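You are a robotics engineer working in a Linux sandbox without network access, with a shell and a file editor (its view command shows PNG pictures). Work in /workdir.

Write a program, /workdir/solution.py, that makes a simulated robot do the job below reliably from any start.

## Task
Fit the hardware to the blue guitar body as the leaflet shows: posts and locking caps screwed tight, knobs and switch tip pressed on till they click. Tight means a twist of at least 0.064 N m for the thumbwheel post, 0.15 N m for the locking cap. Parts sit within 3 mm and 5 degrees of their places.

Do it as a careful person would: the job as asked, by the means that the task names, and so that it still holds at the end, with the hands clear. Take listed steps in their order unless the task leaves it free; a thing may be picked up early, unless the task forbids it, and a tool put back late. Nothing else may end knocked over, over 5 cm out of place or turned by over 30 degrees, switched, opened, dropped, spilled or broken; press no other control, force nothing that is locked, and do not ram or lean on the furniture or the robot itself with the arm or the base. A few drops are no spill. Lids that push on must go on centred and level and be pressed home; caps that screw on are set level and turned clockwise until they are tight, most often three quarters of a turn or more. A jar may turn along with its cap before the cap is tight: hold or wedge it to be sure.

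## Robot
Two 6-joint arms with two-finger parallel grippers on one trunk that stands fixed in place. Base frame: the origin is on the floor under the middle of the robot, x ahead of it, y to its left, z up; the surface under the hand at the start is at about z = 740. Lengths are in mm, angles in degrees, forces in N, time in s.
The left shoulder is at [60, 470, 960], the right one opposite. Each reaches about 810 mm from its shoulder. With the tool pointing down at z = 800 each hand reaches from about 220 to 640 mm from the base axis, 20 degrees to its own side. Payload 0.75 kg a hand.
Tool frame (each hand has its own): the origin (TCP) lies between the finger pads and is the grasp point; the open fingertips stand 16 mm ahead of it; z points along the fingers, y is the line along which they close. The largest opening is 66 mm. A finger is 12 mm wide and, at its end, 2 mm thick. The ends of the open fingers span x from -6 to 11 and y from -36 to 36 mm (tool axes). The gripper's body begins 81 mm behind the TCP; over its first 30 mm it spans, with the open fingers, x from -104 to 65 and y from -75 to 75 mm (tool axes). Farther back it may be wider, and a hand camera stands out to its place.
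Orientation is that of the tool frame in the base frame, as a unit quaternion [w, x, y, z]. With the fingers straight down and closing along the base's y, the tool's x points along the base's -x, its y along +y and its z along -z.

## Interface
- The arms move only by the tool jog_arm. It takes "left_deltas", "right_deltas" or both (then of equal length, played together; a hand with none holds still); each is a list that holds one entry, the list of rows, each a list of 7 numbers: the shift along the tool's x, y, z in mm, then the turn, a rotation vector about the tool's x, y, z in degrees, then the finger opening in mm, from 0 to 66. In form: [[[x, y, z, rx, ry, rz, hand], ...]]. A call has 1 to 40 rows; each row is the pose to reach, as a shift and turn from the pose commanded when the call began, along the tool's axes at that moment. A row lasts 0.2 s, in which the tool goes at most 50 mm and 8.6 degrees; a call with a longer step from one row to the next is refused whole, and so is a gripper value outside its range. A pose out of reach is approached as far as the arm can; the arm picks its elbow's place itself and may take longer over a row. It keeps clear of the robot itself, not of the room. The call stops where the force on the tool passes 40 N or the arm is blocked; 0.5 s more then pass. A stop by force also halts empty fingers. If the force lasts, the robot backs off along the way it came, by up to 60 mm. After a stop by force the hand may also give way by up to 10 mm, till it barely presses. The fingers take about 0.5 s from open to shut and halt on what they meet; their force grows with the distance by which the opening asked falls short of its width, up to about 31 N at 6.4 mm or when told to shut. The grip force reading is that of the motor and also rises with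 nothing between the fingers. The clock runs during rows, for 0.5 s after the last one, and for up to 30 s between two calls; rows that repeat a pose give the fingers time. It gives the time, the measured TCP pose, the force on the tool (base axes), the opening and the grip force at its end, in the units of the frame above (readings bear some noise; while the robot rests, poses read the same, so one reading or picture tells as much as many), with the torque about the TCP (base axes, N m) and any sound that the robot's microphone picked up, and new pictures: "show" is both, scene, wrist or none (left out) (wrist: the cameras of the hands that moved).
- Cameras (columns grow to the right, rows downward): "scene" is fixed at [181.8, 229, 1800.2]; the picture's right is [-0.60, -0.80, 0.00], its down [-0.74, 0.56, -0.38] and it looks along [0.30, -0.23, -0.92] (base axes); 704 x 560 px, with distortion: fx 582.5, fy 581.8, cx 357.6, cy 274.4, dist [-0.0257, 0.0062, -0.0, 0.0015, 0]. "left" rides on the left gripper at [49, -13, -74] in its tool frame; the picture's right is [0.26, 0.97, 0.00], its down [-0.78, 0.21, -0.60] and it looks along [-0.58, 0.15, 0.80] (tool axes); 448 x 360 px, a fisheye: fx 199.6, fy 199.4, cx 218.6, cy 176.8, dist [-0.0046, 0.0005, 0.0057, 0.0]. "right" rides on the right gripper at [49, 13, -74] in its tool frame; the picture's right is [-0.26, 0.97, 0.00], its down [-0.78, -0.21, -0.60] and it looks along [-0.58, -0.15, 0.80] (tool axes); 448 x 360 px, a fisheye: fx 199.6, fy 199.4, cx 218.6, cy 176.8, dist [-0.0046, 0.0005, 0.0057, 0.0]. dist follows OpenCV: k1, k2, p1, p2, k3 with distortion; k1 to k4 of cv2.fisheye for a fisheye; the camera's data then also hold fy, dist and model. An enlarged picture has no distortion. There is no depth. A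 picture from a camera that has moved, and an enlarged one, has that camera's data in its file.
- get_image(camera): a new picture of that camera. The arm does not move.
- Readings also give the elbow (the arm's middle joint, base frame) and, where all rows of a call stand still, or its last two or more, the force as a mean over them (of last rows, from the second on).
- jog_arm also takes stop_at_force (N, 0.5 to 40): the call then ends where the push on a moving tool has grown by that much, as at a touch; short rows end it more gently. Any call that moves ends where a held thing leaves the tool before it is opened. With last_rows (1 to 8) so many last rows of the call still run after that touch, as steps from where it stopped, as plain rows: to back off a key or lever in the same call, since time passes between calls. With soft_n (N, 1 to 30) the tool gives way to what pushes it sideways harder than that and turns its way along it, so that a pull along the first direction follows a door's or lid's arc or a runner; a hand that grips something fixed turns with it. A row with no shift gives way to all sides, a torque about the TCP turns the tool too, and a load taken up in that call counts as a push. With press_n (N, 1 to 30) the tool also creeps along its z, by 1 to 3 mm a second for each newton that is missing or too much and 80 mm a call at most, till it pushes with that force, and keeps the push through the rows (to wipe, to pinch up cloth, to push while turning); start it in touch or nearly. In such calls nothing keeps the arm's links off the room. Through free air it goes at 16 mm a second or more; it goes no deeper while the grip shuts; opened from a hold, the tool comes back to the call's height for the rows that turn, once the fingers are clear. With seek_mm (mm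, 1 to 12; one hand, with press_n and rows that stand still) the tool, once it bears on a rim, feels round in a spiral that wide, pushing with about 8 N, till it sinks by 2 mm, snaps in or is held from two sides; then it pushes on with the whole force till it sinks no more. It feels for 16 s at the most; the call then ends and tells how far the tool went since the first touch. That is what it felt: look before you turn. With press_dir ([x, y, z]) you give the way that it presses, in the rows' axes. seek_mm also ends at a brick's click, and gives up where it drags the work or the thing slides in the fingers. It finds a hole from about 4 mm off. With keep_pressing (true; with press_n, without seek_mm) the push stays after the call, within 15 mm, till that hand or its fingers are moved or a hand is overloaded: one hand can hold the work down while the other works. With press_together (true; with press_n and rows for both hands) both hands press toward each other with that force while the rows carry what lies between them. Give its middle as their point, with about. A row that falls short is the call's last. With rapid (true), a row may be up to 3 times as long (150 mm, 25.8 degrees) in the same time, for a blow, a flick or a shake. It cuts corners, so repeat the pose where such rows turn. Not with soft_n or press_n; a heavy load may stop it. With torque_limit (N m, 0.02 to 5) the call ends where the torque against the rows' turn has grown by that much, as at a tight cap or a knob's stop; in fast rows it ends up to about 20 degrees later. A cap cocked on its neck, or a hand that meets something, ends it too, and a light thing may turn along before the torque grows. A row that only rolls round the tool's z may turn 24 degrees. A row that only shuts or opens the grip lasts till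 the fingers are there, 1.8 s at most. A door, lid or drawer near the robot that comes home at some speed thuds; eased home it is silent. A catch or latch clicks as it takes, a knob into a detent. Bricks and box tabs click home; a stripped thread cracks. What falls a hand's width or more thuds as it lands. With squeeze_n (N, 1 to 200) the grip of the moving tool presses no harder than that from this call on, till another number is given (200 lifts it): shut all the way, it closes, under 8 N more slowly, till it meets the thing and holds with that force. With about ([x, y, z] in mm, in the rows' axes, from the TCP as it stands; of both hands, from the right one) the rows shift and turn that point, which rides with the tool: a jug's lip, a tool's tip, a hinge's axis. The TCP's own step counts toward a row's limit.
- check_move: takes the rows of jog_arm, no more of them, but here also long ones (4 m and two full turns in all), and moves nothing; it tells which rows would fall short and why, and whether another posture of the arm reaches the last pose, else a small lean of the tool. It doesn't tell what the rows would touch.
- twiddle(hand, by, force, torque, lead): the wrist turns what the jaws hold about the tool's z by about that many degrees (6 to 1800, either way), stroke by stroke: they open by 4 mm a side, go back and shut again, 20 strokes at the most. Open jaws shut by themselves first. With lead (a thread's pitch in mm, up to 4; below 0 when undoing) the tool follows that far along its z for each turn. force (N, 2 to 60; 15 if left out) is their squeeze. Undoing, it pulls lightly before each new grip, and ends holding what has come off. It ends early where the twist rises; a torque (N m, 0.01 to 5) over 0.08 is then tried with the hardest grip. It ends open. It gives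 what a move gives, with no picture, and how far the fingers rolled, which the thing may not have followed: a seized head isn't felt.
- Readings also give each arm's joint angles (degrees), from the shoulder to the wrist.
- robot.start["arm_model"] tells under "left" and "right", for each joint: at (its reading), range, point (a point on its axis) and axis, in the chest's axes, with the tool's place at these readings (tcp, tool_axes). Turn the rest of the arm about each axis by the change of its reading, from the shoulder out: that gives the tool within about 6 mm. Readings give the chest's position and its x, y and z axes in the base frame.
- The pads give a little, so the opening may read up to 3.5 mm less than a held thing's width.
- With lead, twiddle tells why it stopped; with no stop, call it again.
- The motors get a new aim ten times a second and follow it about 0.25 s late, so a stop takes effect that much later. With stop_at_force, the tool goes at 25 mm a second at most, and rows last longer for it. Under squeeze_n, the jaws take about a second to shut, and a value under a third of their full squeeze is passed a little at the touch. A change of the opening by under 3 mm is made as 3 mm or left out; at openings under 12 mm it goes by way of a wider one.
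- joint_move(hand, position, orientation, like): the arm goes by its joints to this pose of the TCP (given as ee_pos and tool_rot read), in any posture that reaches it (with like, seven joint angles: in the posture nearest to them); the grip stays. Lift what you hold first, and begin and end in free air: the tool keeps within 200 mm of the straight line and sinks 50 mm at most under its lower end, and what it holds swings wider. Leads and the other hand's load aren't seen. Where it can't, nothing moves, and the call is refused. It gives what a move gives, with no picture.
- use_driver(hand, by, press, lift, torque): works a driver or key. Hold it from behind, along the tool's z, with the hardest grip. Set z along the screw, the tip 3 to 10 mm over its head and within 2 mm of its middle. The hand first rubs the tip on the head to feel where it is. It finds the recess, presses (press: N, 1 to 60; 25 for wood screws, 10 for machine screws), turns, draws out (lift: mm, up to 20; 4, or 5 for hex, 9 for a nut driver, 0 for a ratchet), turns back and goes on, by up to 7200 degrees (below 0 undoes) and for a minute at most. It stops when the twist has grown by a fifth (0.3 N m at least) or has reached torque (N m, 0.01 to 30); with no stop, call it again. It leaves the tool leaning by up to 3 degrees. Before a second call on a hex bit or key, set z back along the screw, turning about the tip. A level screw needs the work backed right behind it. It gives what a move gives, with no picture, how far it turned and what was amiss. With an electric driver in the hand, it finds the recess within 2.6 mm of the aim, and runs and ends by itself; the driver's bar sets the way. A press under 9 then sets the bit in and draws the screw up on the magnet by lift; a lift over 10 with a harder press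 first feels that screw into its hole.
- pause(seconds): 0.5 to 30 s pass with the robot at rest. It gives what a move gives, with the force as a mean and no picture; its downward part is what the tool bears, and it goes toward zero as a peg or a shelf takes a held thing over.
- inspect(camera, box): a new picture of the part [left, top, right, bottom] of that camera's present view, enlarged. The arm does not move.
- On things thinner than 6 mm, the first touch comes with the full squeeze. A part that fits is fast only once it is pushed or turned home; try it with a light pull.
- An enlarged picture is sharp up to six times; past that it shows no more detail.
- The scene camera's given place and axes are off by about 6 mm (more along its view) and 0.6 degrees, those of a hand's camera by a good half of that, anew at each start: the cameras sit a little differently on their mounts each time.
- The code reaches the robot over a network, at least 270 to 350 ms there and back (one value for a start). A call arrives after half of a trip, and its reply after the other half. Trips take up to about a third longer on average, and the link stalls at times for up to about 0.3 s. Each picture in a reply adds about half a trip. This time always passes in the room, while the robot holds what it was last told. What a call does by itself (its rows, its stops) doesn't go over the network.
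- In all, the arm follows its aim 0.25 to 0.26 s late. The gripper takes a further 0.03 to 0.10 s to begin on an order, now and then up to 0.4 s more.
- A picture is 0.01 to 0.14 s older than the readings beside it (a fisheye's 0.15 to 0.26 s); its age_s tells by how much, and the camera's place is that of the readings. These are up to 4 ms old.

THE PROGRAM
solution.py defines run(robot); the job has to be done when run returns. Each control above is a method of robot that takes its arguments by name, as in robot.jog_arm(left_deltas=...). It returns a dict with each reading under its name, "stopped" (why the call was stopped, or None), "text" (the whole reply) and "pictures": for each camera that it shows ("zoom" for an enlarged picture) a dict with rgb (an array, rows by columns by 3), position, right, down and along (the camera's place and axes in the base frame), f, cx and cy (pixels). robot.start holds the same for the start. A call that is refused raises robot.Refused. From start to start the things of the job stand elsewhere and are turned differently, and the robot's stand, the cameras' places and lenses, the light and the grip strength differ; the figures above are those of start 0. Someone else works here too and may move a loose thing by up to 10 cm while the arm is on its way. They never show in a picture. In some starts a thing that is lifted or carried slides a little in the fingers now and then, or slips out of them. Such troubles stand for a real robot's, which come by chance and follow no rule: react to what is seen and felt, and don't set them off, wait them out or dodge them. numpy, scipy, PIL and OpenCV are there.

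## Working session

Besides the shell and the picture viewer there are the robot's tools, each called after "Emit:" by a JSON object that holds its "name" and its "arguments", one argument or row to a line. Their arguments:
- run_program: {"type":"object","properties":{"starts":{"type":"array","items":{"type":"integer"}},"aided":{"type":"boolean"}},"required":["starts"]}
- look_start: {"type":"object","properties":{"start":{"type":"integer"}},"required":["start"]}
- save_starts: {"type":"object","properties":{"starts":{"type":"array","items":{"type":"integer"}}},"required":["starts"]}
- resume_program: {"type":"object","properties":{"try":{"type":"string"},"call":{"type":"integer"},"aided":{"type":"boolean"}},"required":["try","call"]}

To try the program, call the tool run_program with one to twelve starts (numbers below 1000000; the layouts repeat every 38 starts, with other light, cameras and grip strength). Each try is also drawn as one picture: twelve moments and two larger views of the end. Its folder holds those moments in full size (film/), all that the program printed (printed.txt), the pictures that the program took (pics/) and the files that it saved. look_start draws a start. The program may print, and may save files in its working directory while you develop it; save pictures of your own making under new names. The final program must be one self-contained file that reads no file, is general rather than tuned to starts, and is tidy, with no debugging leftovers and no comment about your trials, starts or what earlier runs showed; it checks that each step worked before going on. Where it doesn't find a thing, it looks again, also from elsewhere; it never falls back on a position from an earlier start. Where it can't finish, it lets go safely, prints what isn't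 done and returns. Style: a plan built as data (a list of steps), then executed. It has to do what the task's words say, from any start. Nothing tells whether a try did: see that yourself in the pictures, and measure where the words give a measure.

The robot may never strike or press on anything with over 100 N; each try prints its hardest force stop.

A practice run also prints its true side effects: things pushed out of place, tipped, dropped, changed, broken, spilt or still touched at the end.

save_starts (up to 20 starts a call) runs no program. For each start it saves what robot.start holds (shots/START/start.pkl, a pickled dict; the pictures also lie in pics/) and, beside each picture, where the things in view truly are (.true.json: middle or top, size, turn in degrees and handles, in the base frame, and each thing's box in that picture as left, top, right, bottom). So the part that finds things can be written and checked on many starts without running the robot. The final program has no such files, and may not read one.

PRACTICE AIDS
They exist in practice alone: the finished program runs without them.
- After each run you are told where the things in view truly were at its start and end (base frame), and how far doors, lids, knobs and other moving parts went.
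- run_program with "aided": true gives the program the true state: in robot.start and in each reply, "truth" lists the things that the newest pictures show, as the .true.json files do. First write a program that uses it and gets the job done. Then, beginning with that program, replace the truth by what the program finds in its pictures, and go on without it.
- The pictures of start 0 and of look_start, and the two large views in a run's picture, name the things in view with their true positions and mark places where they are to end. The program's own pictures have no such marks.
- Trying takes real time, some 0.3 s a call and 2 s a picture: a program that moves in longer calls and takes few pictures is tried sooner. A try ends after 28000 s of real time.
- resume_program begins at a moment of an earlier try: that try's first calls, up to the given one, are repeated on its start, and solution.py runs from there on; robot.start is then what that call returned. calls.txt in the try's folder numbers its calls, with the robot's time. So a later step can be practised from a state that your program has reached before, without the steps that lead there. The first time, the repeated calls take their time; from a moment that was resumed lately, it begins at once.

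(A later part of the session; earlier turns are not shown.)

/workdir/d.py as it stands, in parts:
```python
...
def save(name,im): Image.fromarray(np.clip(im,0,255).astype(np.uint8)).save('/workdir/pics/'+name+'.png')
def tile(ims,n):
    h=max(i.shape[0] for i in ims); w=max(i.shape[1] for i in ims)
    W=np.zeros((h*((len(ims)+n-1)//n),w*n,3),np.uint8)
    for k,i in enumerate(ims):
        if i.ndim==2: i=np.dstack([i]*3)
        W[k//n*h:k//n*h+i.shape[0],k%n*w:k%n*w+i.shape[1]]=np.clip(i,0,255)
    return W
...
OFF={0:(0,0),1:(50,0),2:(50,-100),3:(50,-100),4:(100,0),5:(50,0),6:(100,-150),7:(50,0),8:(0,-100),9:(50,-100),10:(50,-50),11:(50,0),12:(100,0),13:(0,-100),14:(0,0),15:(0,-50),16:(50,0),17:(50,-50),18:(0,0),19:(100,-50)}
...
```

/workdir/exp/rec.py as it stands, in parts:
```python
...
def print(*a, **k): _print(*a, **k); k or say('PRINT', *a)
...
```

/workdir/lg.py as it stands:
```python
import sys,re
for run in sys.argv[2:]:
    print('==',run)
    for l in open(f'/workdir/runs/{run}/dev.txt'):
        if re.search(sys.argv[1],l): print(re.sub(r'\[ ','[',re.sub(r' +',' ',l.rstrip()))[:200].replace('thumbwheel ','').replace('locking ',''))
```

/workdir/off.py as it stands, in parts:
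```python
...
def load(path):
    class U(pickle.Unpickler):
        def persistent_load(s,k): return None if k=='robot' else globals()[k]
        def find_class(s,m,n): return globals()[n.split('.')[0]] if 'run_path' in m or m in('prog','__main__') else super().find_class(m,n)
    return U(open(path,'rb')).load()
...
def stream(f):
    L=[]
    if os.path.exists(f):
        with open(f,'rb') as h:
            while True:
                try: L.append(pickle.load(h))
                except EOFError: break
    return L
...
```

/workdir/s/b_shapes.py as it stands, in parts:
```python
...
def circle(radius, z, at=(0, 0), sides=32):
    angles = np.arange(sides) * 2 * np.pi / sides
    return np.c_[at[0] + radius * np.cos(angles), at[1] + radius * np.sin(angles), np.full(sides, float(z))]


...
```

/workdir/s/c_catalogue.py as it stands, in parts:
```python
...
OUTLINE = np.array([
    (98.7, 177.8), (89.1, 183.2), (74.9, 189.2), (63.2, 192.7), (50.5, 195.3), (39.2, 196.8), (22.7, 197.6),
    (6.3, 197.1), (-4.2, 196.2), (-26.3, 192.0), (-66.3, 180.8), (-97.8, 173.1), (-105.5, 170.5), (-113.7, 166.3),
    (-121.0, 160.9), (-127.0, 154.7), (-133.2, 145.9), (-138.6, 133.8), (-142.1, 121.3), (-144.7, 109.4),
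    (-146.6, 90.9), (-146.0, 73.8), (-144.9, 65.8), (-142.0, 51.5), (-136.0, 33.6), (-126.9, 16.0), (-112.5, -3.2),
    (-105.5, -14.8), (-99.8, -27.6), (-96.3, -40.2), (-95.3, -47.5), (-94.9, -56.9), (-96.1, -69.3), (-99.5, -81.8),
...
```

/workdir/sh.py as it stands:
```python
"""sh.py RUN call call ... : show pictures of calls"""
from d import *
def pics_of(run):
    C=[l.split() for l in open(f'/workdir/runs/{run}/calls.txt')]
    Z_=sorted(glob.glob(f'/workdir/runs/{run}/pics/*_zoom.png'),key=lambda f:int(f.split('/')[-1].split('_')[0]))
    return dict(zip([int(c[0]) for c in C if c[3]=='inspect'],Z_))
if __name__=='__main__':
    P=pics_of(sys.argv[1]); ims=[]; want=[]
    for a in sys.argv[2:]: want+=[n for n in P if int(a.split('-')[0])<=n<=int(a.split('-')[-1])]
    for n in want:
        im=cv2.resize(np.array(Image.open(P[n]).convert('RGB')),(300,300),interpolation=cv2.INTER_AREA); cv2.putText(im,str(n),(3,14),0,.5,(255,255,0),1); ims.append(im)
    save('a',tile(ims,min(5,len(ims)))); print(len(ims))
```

View /workdir/pics/a.png

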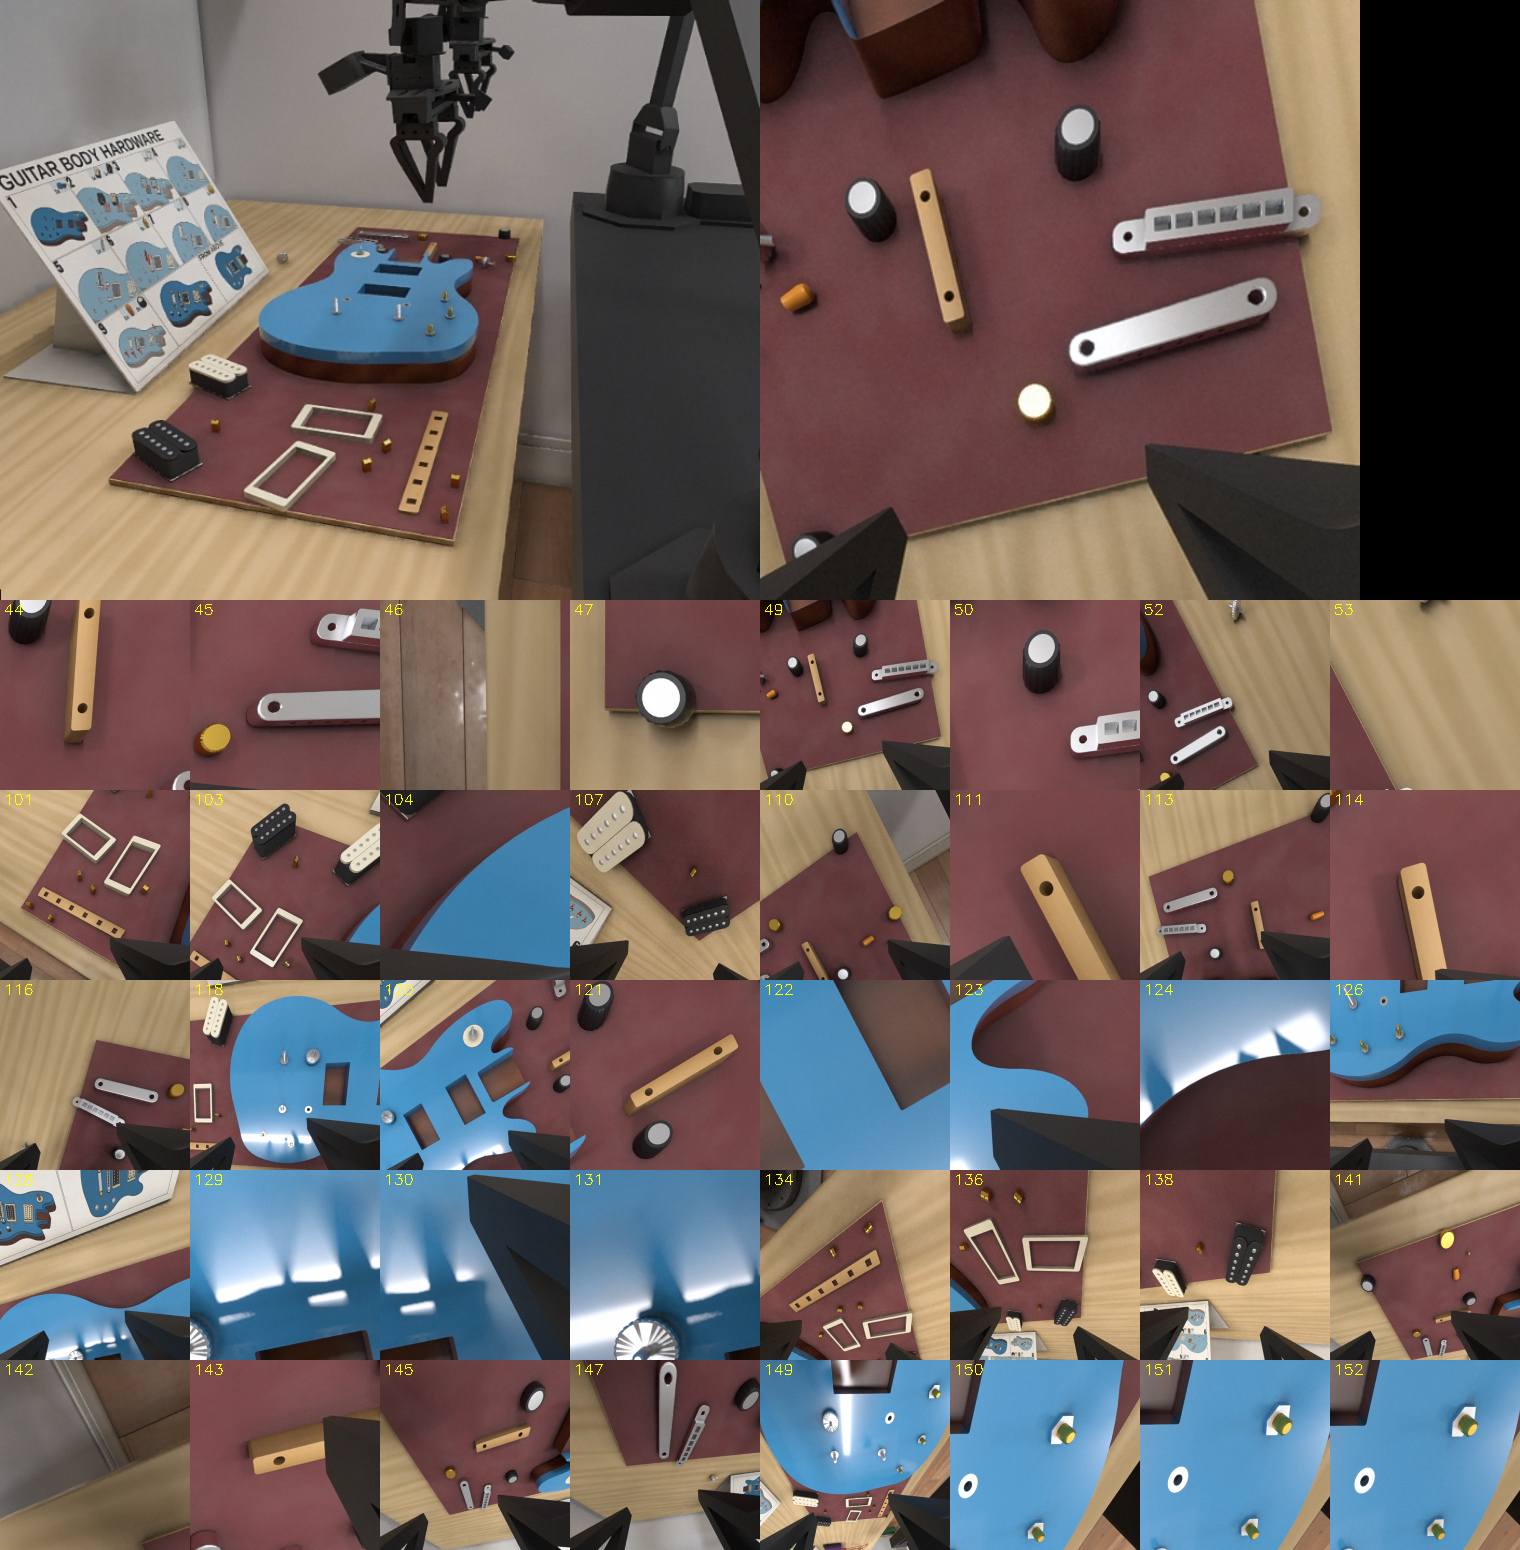

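```bash
cd /workdir && cat d.py | head -40 && python3 - <<'E'
from d import *
import json
im=np.full((1100,700,3),255,np.uint8)
def px(p): return (int(p[0]+300),int(550-p[1]))
cv2.polylines(im,[np.array([px(p) for p in OUTLINE])],True,(0,0,255),1)
cv2.rectangle(im,px((-169,-433)),px((169,425)),(150,0,0),1)
P=[]
for s in range(20):
    T={}
    for f in glob.glob(f'/workdir/shots/{s}/pics/*.true.json'):
        d=json.load(open(f)); d=d if isinstance(d,list) else d.get('things',d)
        for t in d:
            c=t.get('centre') or t.get('middle'); T[(t['name'],tuple(c))]=t
    o=np.array(OFF[s])[:2]+[441.5,-6]
    for (n,c) in T:
        p=np.array(c[:2])-o; P.append(p); cv2.circle(im,px(p),3,(200,0,0) if 'post' in n else (0,0,0),-1)
        if p[0]>200: cv2.putText(im,n.split()[-1][:4]+str(s),px(p+[5,0]),0,.35,(0,100,0),1)
P=np.array(P); print(P.min(0),P.max(0))
save('a',im)
E
```

```text
import sys,pickle,json,os,glob,time
from PIL import Image
for _f in sorted(glob.glob('/workdir/s/*.py')): exec(compile(open(_f).read(),_f,'exec'))
np.set_printoptions(precision=2,suppress=True,linewidth=200)
def save(name,im): Image.fromarray(np.clip(im,0,255).astype(np.uint8)).save('/workdir/pics/'+name+'.png')
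def tile(ims,n):
    h=max(i.shape[0] for i in ims); w=max(i.shape[1] for i in ims)
    W=np.zeros((h*((len(ims)+n-1)//n),w*n,3),np.uint8)
    for k,i in enumerate(ims):
        if i.ndim==2: i=np.dstack([i]*3)
        W[k//n*h:k//n*h+i.shape[0],k%n*w:k%n*w+i.shape[1]]=np.clip(i,0,255)
    return W
def draw(v,items,text='',k=1,crop=None):
    im=cv2.resize(v.rgb,None,fx=k,fy=k,interpolation=cv2.INTER_CUBIC).copy()
    for i,(sh,T) in enumerate(items):
        e=v.edges_of(sh,T)
        for u in e.pixels: 
            a=np.round((u+.5)*k-.5).astype(int); im[a[1],a[0]]=[(0,255,0),(255,0,255),(0,255,255),(255,255,0)][i%4]
    if crop is not None:
        c,r=crop; c=np.clip((np.array(c)*k).astype(int),r,np.array(im.shape[1::-1])-r); im=im[c[1]-r:c[1]+r,c[0]-r:c[0]+r].copy()
    cv2.putText(im,text,(3,14),0,.45,(0,0,0),3); cv2.putText(im,text,(3,14),0,.45,(255,255,255),1); return im
def ortho(v,z,x0,x1,y0,y1,s):
    A,B=np.meshgrid(np.arange(x1,x0,-s),np.arange(y1,y0,-s),indexing='ij')
    return cv2.remap(v.rgb,v.project(np.stack([A,B,np.full_like(A,z,float)],-1)).astype(np.float32),None,cv2.INTER_LINEAR)
OFF={0:(0,0),1:(50,0),2:(50,-100),3:(50,-100),4:(100,0),5:(50,0),6:(100,-150),7:(50,0),8:(0,-100),9:(50,-100),10:(50,-50),11:(50,0),12:(100,0),13:(0,-100),14:(0,0),15:(0,-50),16:(50,0),17:(50,-50),18:(0,0),19:(100,-50)}
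from scipy.spatial import cKDTree
def tune(build,p0,sd,groups,reaches=(8,6,4,3,3,3),quiet=False):
    """groups: list of dict(views=[(view,key)], pose, cov, exp); build(p,key)->Shape"""
    p=np.array(p0,float); n=len(p); sd=np.broadcast_to(sd,n)
    for reach in reaches:
        keys={k for g in groups for v,k in g['views']}
        S={k:build(p,k) for k in keys}; SP={k:[build(p+.02*np.eye(n)[j],k) for j in range(n)] for k in keys}
        H=np.diag(1/sd**2); b=(p0-p)/sd**2; subs=[]; sc=[]
        for g in groups:
            T=g['pose']; Js=[];ws=[];rs=[]
            for v,k in g['views']:
                e=v.edges_of(S[k],T)
                if not len(e.points): continue
                off,st=v.edges_near(e,reach); sg=reach/3.2; m=st*np.exp(-.5*(off/sg)**2); w=m.sum(1)/(m.sum(1)+.15)*e.weights/sg**2; r=(m*off).sum(1)/(m.sum(1)+1e-9)
                sc.append(np.average(m.max(1),weights=e.weights))
[-189.5 -496. ] [247.5 406. ]
```

View /workdir/pics/a.png

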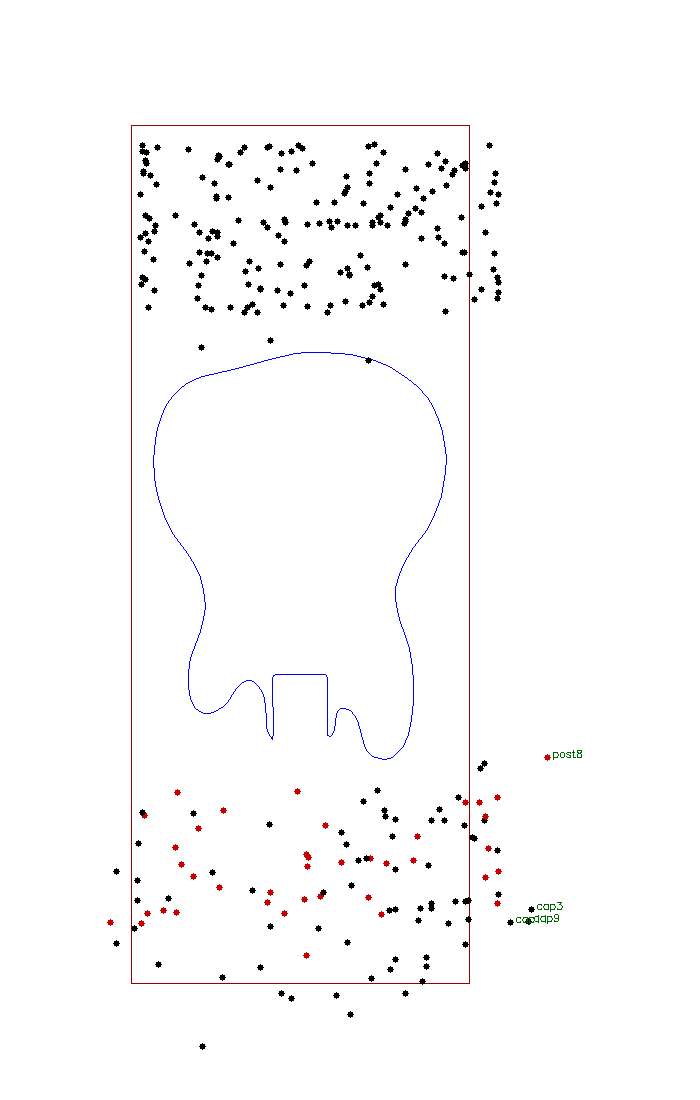

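```bash
cd /workdir && cat off.py | head -50 && python3 - <<'E'
from off import *
for n,name,k,r in stream('/workdir/runs/011_start6/log.pkl'):
    if n in (149,150,154,175,176,177): print(n,name,r['text'][:700].replace('\n',' | '),'\n')
E
```

```text
from d import *
exec(open('/workdir/exp/rec.py').read().split('def brief')[0].replace("np.set_printoptions","(lambda **k:0)"))
def brief(p): return '%s %s t%.0f h%.0f sc%.2f' % (p.kind.name, middle_of(p).round(1), angle_between(p.pose[:3, 2], Z), bearing(p.pose[:3, 0 if abs(p.pose[2, 2]) > .9 else 2]), p.score)
def load(path):
    class U(pickle.Unpickler):
        def persistent_load(s,k): return None if k=='robot' else globals()[k]
        def find_class(s,m,n): return globals()[n.split('.')[0]] if 'run_path' in m or m in('prog','__main__') else super().find_class(m,n)
    return U(open(path,'rb')).load()
def pics_of(run):
    C=[l.split() for l in open(f'/workdir/runs/{run}/calls.txt')]
    Z_=sorted(glob.glob(f'/workdir/runs/{run}/pics/*_zoom.png'),key=lambda f:int(f.split('/')[-1].split('_')[0]))
    return dict(zip([int(c[0]) for c in C if c[3]=='inspect'],Z_))
def pic(f): return {**json.load(open(f[:-3]+'json')),'rgb':np.array(Image.open(f).convert('RGB'))}
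def stream(f):
    L=[]
    if os.path.exists(f):
        with open(f,'rb') as h:
            while True:
                try: L.append(pickle.load(h))
                except EOFError: break
    return L
class Run:
    def __init__(s,run):
        s.run=run; s.P=pics_of(run); s.S={r[0]:r for r in stream(f'/workdir/runs/{run}/seen.pkl')}; s.F=stream(f'/workdir/runs/{run}/fits.pkl')
    def view(s,n,known=None):
        _,side,cam,tool,tint,w,o,scr,*size=s.S[n]; p=pic(s.P[n]); p=shrunk(p,size[0]/len(p['rgb'])) if size else p
        v=View(p,cam,[(gripper_shape(w),tool,.5 if o<w else 2)]+[(eval(k),T,m) for k,T,m in scr if k],tint); v.tool=tool; v.n=n; v.side=side; v.run=s.run
        if known is not None: classify(v,known)
        return v
def small(im,n=300): return cv2.resize(np.clip(im,0,255).astype(np.uint8),(n,n),interpolation=cv2.INTER_AREA)
def cls(v): return v.classes*255*(.4+.6*v.free[...,None])+30*v.free[...,None]
def label(im,t): cv2.putText(im,t,(3,14),0,.42,(0,0,0),3); cv2.putText(im,t,(3,14),0,.42,(255,255,255),1); return im
def coarser(v,p,finest=float(os.environ.get('FINE',4))):
    w=View(shrunk({'rgb':v.rgb,'f':v.focal[0],'cx':v.centre[0],'cy':v.centre[1]},finest/scale_at(v,p)),v.camera,v.screens,v.tint); w.tool=v.tool; return w
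def cls(v): return np.dstack([v.classes[...,0],np.maximum(v.classes[...,1],.5*v.classes[...,3]),v.classes[...,2]])*255*(.4+.6*v.free[...,None])+30*v.free[...,None]
149 jog_arm time: 311.4 | left_ee_pos: [309.1, 471.9, 1018.5] | left_tool_rot: [-0.008, -0.001, 1.0, 0.01] | left_ft_force: [-0.2, -0.2, -0.9] | left_ft_torque: [-0.04, 0.01, 0.0] | left_grip_width: 66.0 | left_finger_force: 0.1 | left_joint angles: [0.4, -19.6, 0.0, 118.1, -1.1, 82.4, 0.6] | left_elbow: [15.0, 470.1, 1263.1] | right_ee_pos: [622.6, -295.3, 840.1] | right_tool_rot: [0.069, -0.387, 0.919, 0.017] | right_ft_force: [1.9, 0.2, 2.8] | right_ft_torque: [-0.03, 0.12, 0.0] | right_grip_width: 0.0 | right_finger_force: 24.7 | right_joint angles: [16.3, 50.8, 0.0, 51.9, 3.0, 69.8, -30.3] | right_elbow: [319.0, -394.0, 1104.0] | right joints allow a turn about the tool's z of: [200.0, -140.0] | chest position: [-0.2, -0.0, 960.0] | ch 

150 jog_arm time: 313.4 | left_ee_pos: [309.1, 471.9, 1018.5] | left_tool_rot: [-0.008, -0.001, 1.0, 0.01] | left_ft_force: [0.1, -0.2, -0.4] | left_mean force: [0.09, 0.07, -0.26] | left_ft_torque: [0.04, -0.01, -0.01] | left_grip_width: 66.0 | left_finger_force: 0.0 | left_joint angles: [0.4, -19.6, 0.0, 118.1, -1.1, 82.4, 0.6] | left_elbow: [15.0, 470.1, 1263.1] | right_ee_pos: [621.2, -295.9, 837.3] | right_tool_rot: [0.066, -0.388, 0.919, 0.016] | right_ft_force: [-0.2, 0.5, 16.7] | right_mean force: [0.25, -0.18, 16.22] | right_ft_torque: [0.01, 0.03, 0.0] | right_grip_width: 0.0 | right_finger_force: 24.5 | right_joint angles: [16.3, 50.8, 0.0, 52.3, 2.9, 69.7, -30.3] | right_elbow: [319.1, -394.1, 1103.0] | right joints allow a turn 

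154 jog_arm time: 321.9 | left_ee_pos: [309.1, 471.9, 1018.5] | left_tool_rot: [-0.008, -0.001, 1.0, 0.01] | left_ft_force: [-0.1, 0.0, 0.4] | left_mean force: [-0.12, -0.17, 0.04] | left_ft_torque: [0.0, 0.0, 0.01] | left_grip_width: 66.0 | left_finger_force: 0.1 | left_joint angles: [0.4, -19.6, 0.0, 118.1, -1.1, 82.4, 0.6] | left_elbow: [15.0, 470.1, 1263.1] | right_ee_pos: [621.3, -296.6, 835.8] | right_tool_rot: [0.065, -0.387, 0.92, 0.017] | right_ft_force: [6.7, 0.9, 35.2] | right_mean force: [4.61, 1.21, 34.19] | right_ft_torque: [-0.11, 0.19, 0.03] | right_grip_width: 0.0 | right_finger_force: 24.6 | right_joint angles: [16.3, 51.0, 0.0, 52.3, 2.9, 69.7, -30.2] | right_elbow: [319.8, -394.0, 1103.1] | right joints allow a turn abou 

175 jog_arm time: 357.6 | left_ee_pos: [309.1, 471.9, 1018.5] | left_tool_rot: [-0.008, -0.001, 1.0, 0.01] | left_ft_force: [0.5, -0.7, 0.5] | left_mean force: [0.1, -0.06, 0.13] | left_ft_torque: [-0.02, 0.0, -0.01] | left_grip_width: 66.0 | left_finger_force: 0.0 | left_joint angles: [0.4, -19.6, 0.0, 118.1, -1.1, 82.4, 0.6] | left_elbow: [15.0, 470.1, 1263.1] | right_ee_pos: [619.8, -296.7, 833.5] | right_tool_rot: [0.062, -0.388, 0.92, 0.018] | right_ft_force: [-1.8, 0.1, 12.7] | right_mean force: [1.41, 0.09, 13.62] | right_ft_torque: [0.09, -0.07, 0.0] | right_grip_width: 0.0 | right_finger_force: 25.5 | right_joint angles: [16.2, 51.1, 0.0, 52.6, 3.0, 69.6, -30.4] | right_elbow: [320.1, -394.0, 1102.0] | right joints allow a turn abo 

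176 jog_arm time: 359.7 | left_ee_pos: [309.1, 471.9, 1018.5] | left_tool_rot: [-0.008, -0.001, 1.0, 0.01] | left_ft_force: [-0.2, -0.2, 0.1] | left_mean force: [-0.13, -0.1, 0.33] | left_ft_torque: [-0.03, -0.03, 0.03] | left_grip_width: 66.0 | left_finger_force: 0.0 | left_joint angles: [0.4, -19.6, 0.0, 118.1, -1.1, 82.4, 0.6] | left_elbow: [15.0, 470.1, 1263.1] | right_ee_pos: [618.9, -296.9, 831.3] | right_tool_rot: [0.062, -0.388, 0.92, 0.018] | right_ft_force: [-0.9, -0.3, 16.4] | right_mean force: [0.93, 0.49, 16.47] | right_ft_torque: [0.04, -0.12, -0.05] | right_grip_width: 0.0 | right_finger_force: 25.9 | right_joint angles: [16.3, 51.0, 0.0, 53.1, 2.9, 69.2, -30.4] | right_elbow: [320.0, -394.0, 1103.0] | right joints allow a tu 

177 jog_arm time: 361.4 | left_ee_pos: [309.1, 471.9, 1018.5] | left_tool_rot: [-0.008, -0.001, 1.0, 0.01] | left_ft_force: [-0.6, 0.4, 0.3] | left_ft_torque: [0.02, -0.03, -0.01] | left_grip_width: 66.0 | left_finger_force: 0.1 | left_joint angles: [0.4, -19.6, 0.0, 118.1, -1.1, 82.4, 0.6] | left_elbow: [15.0, 470.1, 1263.1] | right_ee_pos: [618.3, -296.9, 831.8] | right_tool_rot: [0.06, -0.389, 0.919, 0.018] | right_ft_force: [-4.2, -0.7, -0.8] | right_ft_torque: [-0.01, -0.09, 0.0] | right_grip_width: 0.0 | right_finger_force: 25.8 | right_joint angles: [16.3, 50.9, 0.0, 53.0, 2.9, 69.5, -30.4] | right_elbow: [320.0, -394.0, 1103.0] | right joints allow a turn about the tool's z of: [200.0, -140.0] | chest position: [0.0, -0.1, 960.0] |  
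```

```bash
cd /workdir && python3 - <<'E'
from sh import *
P=pics_of('011_start6'); ims=[]
for n in [n for n in P if 176<n<210]:
    im=np.array(Image.open(P[n]).convert('RGB')); im=cv2.resize(im,(300,300),interpolation=cv2.INTER_AREA); cv2.putText(im,str(n),(3,14),0,.5,(255,255,0),1); ims.append(im)
for f in ('07_295s','08_371s','09_491s'):
    im=np.array(Image.open(f'/workdir/runs/011_start6/film/{f}.png').convert('RGB'))[140:215,320:395]; ims.append(cv2.resize(im,(300,300),interpolation=cv2.INTER_CUBIC))
im=np.array(Image.open('/workdir/runs/011_start6/film.png').convert('RGB')); print(im.shape)
save('a',tile(ims,5))
E
```

```text
(1000, 1280, 3)
```

View /workdir/pics/a.png

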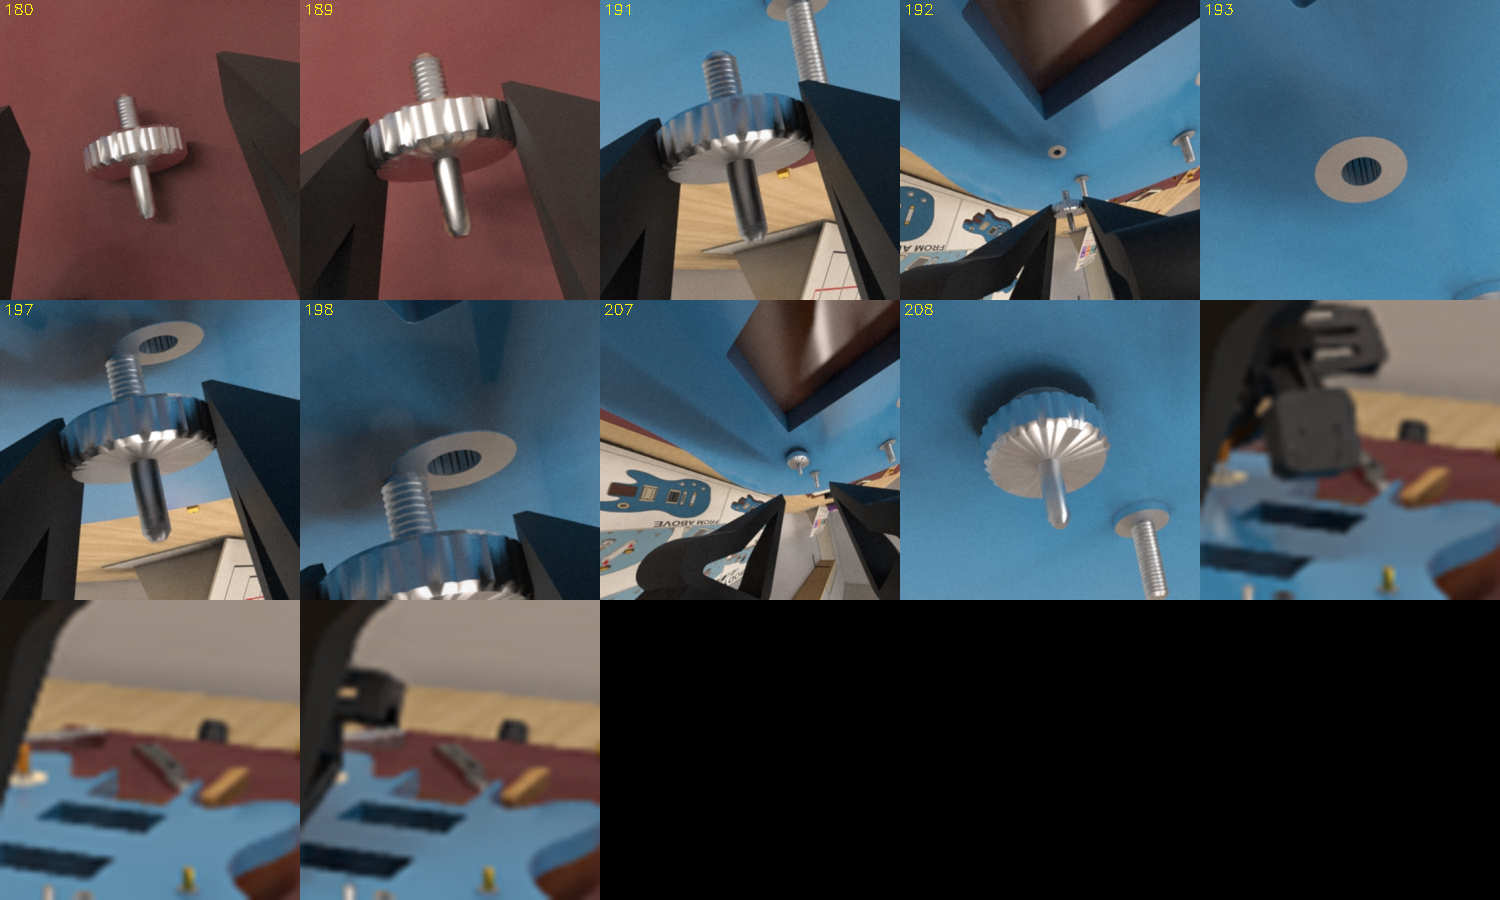

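```bash
cd /workdir && sed 's/  */ /g; s/\[ /[/g' runs/011_start7/dev.txt | cut -c1-170 | sed -n '/STEP switch/,/inserted/p' | head -50; for s in 0 16 10; do python3 lg.py 'STEP|plan|examine|PRINT|inserted' 011_start$s | grep -A100 "STEP bridge"; done
```

```text
[55 142] STEP switch tip at (78, -144)
[55 142] plan switch tip [-23.2 -330.9 -39.3] t86 h-31 sc0.65 right final lean -49 38 tips [0. 0. 10.] open 28.0
[57 149] again switch tip [-24.2 -332.6 -39.3] t86 h-32 sc0.78 [-1.03 -1.74 -0.01]
[63 160] settle [1.88 -0.51 1.37] -> [0.74 0.14 1.14] [0.23 0.09 0.03] 4 calls
[65 164] PRINT switch tip at (78, -144): the fingers did not get hold of it; looking again
[68 166] found switch tip [-39. -326.8 -39.3] t86 h-23 sc0.70
[68 166] hunted switch tip 1
[68 166] plan switch tip [-39. -326.8 -39.3] t86 h-23 sc0.70 right via switch tip [-90. -222. -39.3] t86 h-30 sc0.70 lean -3 -4 tips [-2.97 0. 9.61] open 16.0
[70 172] again switch tip [-39. -326.5 -39.3] t86 h-22 sc0.81 [0.06 0.35 -0.08]
[73 178] settle [-1.09 0.06 -0.43] -> [0.54 -0.03 -0.26] [0.39 -0.3 -0.19] 1 calls
[76 181] measure [1.13 -0.45 -1.26 -1.8 2.52 -0.21] sc 0.81 y 0.05 w 8.3
[79 188] sink 3.3 [-99.26 -216.84 -38.4 ] -> [-99.17 -217.03 -38.87] F [-0.6, -1.3, 3.7]
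[81 190] again switch tip [-90.9 -221.4 -39.1] t89 h-30 sc0.77 [0.5 0.13 -0.41]
[81 190] plan switch tip [-90.9 -221.4 -39.1] t89 h-30 sc0.77 right final lean 36 -53 tips [-1.16 0. 6.59] open 16.0
[83 198] again switch tip [-91.3 -221.1 -39. ] t88 h-30 sc0.82 [-0.39 0.27 0.13]
[86 204] settle [0.08 -0.52 1.09] -> [0.56 -0.48 0.2 ] [0.21 -0.06 -0.07] 1 calls
[89 208] measure [0.24 -0.06 -1.33 -1.04 -1.74 -0.21] sc 0.82 y 0.32 w 8.3
[91 217] measure [0.02 0.01 -0.24 0.15 -0.23 0.07] sc 0.96 y 0.35 w 8.3
[92 217] body [-0.2 -0.39 -0.95 0.11 0.08 0.03] sc 0.96 seen 107
[93 217] mate [0.25 -0.16 -0.01 -0. -0. 0.02] sc 0.99 seen 29
[95 222] settle [-2.26 -1.06 0.64] -> [-0.02 -0.08 0.97] [0.41 -0.49 -0.19] 1 calls
[96 224] sink 11.5 [81.33 -144.99 19.01] -> [81.23 -144.68 15.81] F [-2.8, -0.9, 4.0]
[97 226] sink 9.3 [81.23 -144.68 15.81] -> [81.9 -144.24 15.46] F [-1.5, -1.0, 6.0]
[98 226] measure_on 14.0 [-0.64 -0.54 1.05 0.66 -1.15 1.09] sc 0.96 y 0.01 w 8.3
[99 226] mate [0. 0. 0. 0. 0. 0.] sc 0.00 seen 0
[103 234] settle [2.99 0.72 -2.41] -> [0.17 0.19 0.95] [-0.01 0.01 0.26] 4 calls
[104 236] sink 7.9 [78.85 -144.21 17.49] -> [78.05 -144.75 12.03] F [-2.2, -0.6, 0.2]
[105 238] lowered 10.4 [78.49 -144.37 12.1 ] F [-1.4, -0.6, 2.9]
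[106 238] measure_on 12.1 [-0.16 -0.11 -0.51 0.44 -2.1 0.44] sc 0.96 y -0.01 w 8.3
[107 238] mate [0. 0. 0. 0. 0. 0.] sc 0.00 seen 0
[112 247] settle [-0.22 -0.46 -1.5 ] -> [-0.61 0.39 0.5 ] [-0.29 0.97 1.12] 4 calls
[113 249] sink 7.5 [77.77 -143.91 17.04] -> [78.15 -144.94 12.5 ] F [-1.5, -0.1, 0.4]
[114 251] lowered 10.4 [78.53 -144.35 12.46] F [-4.0, -2.3, 4.9]
[115 251] measure_on 12.5 [-0.2 -0.01 -0.66 0.34 -2.66 0.08] sc 0.96 y 0.02 w 8.3
[116 251] mate [0. 0. 0. 0. 0. 0.] sc 0.00 seen 0
[119 257] settle [0. -1.14 -2.63] -> [-0.19 0.01 -0.72] [-0.24 0.04 -0.1 ] 2 calls
[120 259] sink 6.3 [78.1 -144.09 15.83] -> [77.9 -145.1 12.42] F [0.2, 0.6, 1.6]
[121 261] lowered 10.4 [78.43 -144.62 12.56] F [-1.3, -1.7, 4.1]
[122 261] measure_on 12.6 [-0.16 0.02 -0.53 -0.2 -2.12 0.07] sc 0.96 y 0.04 w 8.3
[123 261] mate [0. 0. 0. 0. 0. 0.] sc 0.00 seen 0
[125 266] settle [-1.22 -1.26 -1.85] -> [0.42 -0.01 -0.63] [-0.22 -0.3 -0.44] 1 calls
[126 268] sink 6.4 [78.81 -143.91 15.91] -> [78.9 -143.91 14.35] F [-2.6, -1.4, 4.0]
[127 268] measure_on 14.0 [-0.11 0. 0.02 -0.36 -0.43 0. ] sc 0.96 y 0.02 w 8.3
[128 268] mate [0. 0. 0. 0. 0. 0.] sc 0.00 seen 0
[132 276] settle [0.56 0. -2.5 ] -> [0.41 0.1 -0.57] [-0.18 -0.34 -0.47] 4 calls
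[133 278] sink 6.4 [78.6 -144. 15.97] -> [77.82 -145.21 13.22] F [1.7, 0.6, 0.7]
[135 282] lowered 10.4 [77.93 -145.07 11.21] F [-0.7, -0.1, 1.5]
[135 282] inserted [-0.13 -0.48 -2.83 0.36 0.41 -0.74] z 11.2
[108 247] STEP bridge at (0, 44)
[108 247] plan bridge [84.4 -259.9 -38. ] t0 h167 sc0.79 right final lean -30 -30 tips [-0.75 0. 4.7 ] open 22.0
[126 279] inserted [0.06 0.49 -9.76 0.57 0.25 -0.25] z 10.6
[130 283] examine bridge at (0, 44) [0.05 0.28 10.59 0.68 0.05 0.04] sc 0.74 seen 298 TRUE [([442.0, 38.0, 809.0], 0, 90.0)]
[130 283] STEP saddle at (26.25, 44)
[130 283] plan saddle [71.3 248.4 -37. ] t0 h104 sc0.77 left final lean -15 -15 tips [0. 0. 7.5] open 14.0
[162 347] inserted [-0.31 -0.59 -4.49 1.11 1.12 -0.39] z 17.2
[225 446] inserted [-0.16 -0.05 -4.05 0.01 0.22 0.05] z 17.7
[229 450] examine saddle at (26.25, 44) [0.7 -0.89 21.29 -0.51 3.15 -0.04] sc 0.71 seen 51 TRUE [([469.0, 38.0, 816.0], 0, 90.0)]
[229 450] STEP saddle at (15.75, 44)
[229 450] plan saddle [48.8 282.6 -37. ] t0 h150 sc0.80 left final lean -7 -8 tips [1.98 0. 6.89] open 12.4
[251 490] inserted [-0.82 1.06 -5.36 0.07 0.42 -0.34] z 16.2
[255 494] examine saddle at (15.75, 44) [-0.02 0.22 16.83 -0.53 0.14 0.29] sc 0.66 seen 51 TRUE [([468.0, 39.0, 816.0], 0, 90.0), ([458.0, 38.0, 816.0], 0, -90.0)]
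[255 494] STEP saddle at (5.25, 44)
[255 494] plan saddle [-159.1 313.2 -37.1] t0 h55 sc0.71 left final lean -15 -15 tips [0. 0. 7.15] open 12.4
[278 540] inserted [0.08 0.21 -4.87 0.89 1.07 -0.08] z 16.3
[282 545] examine saddle at (5.25, 44) [0.01 0.62 20.73 -0.66 1.75 0.44] sc 0.67 seen 52 TRUE [([447.0, 38.0, 816.0], 0, -89.0), ([468.0, 38.0, 816.0], 0, 90.0), ([458.0, 38.0, 816.0], 0, -90.0)]
[282 545] STEP saddle at (-5.25, 44)
[282 545] plan saddle [-82.5 352.7 -37.1] t0 h102 sc0.75 left final lean -8 -8 tips [1.98 0. 6.89] open 12.4
[306 586] inserted [0.07 0.14 -4.28 0.93 0.77 0.33] z 16.9
[310 590] examine saddle at (-5.25, 44) [-0.07 0.1 17.06 -0.47 -0.29 0.74] sc 0.67 seen 50 TRUE [([447.0, 38.0, 816.0], 0, -89.0), ([436.0, 38.0, 816.0], 0, -90.0), ([468.0, 38.0, 816.0], 0, 90.0), ([
[111 252] STEP bridge at (0, 44)
[111 252] plan bridge [174.6 -291.9 -47.1] t0 h34 sc0.52 right via bridge [-138. -62. -38.1] t0 h-90 sc0.52 lean 27 23 tips [-1.27 0. 8.15] open 34.0
[113 260] plan bridge [172. -286.5 -39.3] t14 h34 sc0.76 right final lean -37 -45 tips [-1.06 0. 4.94] open 22.0
[134 309] inserted [0.14 0.89 -10.16 0.2 -1.15 -0.21] z 11.2
[138 314] examine bridge at (0, 44) [-0. 0.53 9.85 -0.44 -0.63 0.28] sc 0.81 seen 301 TRUE [([492.0, 39.0, 809.0], 0, 90.0)]
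[138 314] STEP saddle at (26.25, 44)
[138 314] plan saddle [-11.2 259.1 -37.1] t0 h118 sc0.76 left final lean -30 -30 tips [0. 1.73 8.5 ] open 14.0
[168 376] inserted [-0.74 -0.42 -4.35 -0.53 -0.38 0.12] z 17.1
[228 475] inserted [0.33 -0.02 -3.48 -0.33 0.12 0.21] z 18.0
[232 480] examine saddle at (26.25, 44) [0.38 0.14 16.53 0.14 1. -0.24] sc 0.72 seen 49 TRUE [([519.0, 38.0, 816.0], 0, 90.0)]
[232 480] STEP saddle at (15.75, 44)
[232 480] plan saddle [-159.6 274.3 -37.1] t0 h16 sc0.71 left final lean -23 -23 tips [0. 0. 7.15] open 12.4
[256 524] inserted [0.29 0.58 -2.93 0.29 0.13 -0.29] z 18.1
[260 528] examine saddle at (15.75, 44) [0.31 0.19 17.24 0.08 0.32 0.18] sc 0.81 seen 55 TRUE [([519.0, 38.0, 816.0], 0, 90.0), ([508.0, 38.0, 816.0], 0, 90.0)]
[260 528] STEP saddle at (5.25, 44)
[260 528] plan saddle [-157.7 300.3 -37.1] t0 h17 sc0.70 left final lean -23 -23 tips [0. 0. 7.15] open 12.4
[272 554] plan saddle [-157.7 300.5 -36.9] t1 h-163 sc0.73 left final lean -23 -23 tips [0. 0. 7.15] open 12.4
[345 667] inserted [-0.58 -0.28 -3.16 -0.53 0.59 -0.66] z 17.6
[349 671] examine saddle at (5.25, 44) [0.08 -0.05 17.29 0.32 0.34 0.44] sc 0.75 seen 50 TRUE [([498.0, 38.0, 816.0], 0, 91.0), ([519.0, 38.0, 816.0], 0, 90.0), ([509.0, 38.0, 816.0], 0, 90.0)]
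[264 521] STEP bridge at (0, 44)
[274 547] plan bridge [-179.5 -320.9 -47.1] t0 h94 sc0.67 right final lean -34 -30 tips [1.5 0. 8.6] open 34.0
[297 589] inserted [0.14 0.4 -10.36 1.16 -0.78 -0.56] z 9.9
[301 593] examine bridge at (0, 44) [-0.42 0.78 9.56 1.5 -0.01 0.66] sc 0.72 seen 294 TRUE [([492.0, -12.0, 809.0], 0, -89.0)]
[301 593] STEP saddle at (26.25, 44)
[301 593] plan saddle [-72. 246. -37.1] t0 h80 sc0.82 left final lean -45 -45 tips [0. 1.41 8.91] open 14.0
[359 696] inserted [-0.56 -0.2 -3. -0.66 0.05 0.43] z 17.8
[440 822] inserted [0.01 -0.71 -3.05 -0.77 -0.25 0.5 ] z 17.8
[444 826] examine saddle at (26.25, 44) [0.33 0.16 15.67 -0.64 0.8 -0.13] sc 0.76 seen 48 TRUE [([519.0, -12.0, 816.0], 0, -90.0)]
```

```bash
cd /workdir && python3 sh.py 011_start7 56-135
```

```text
21
```

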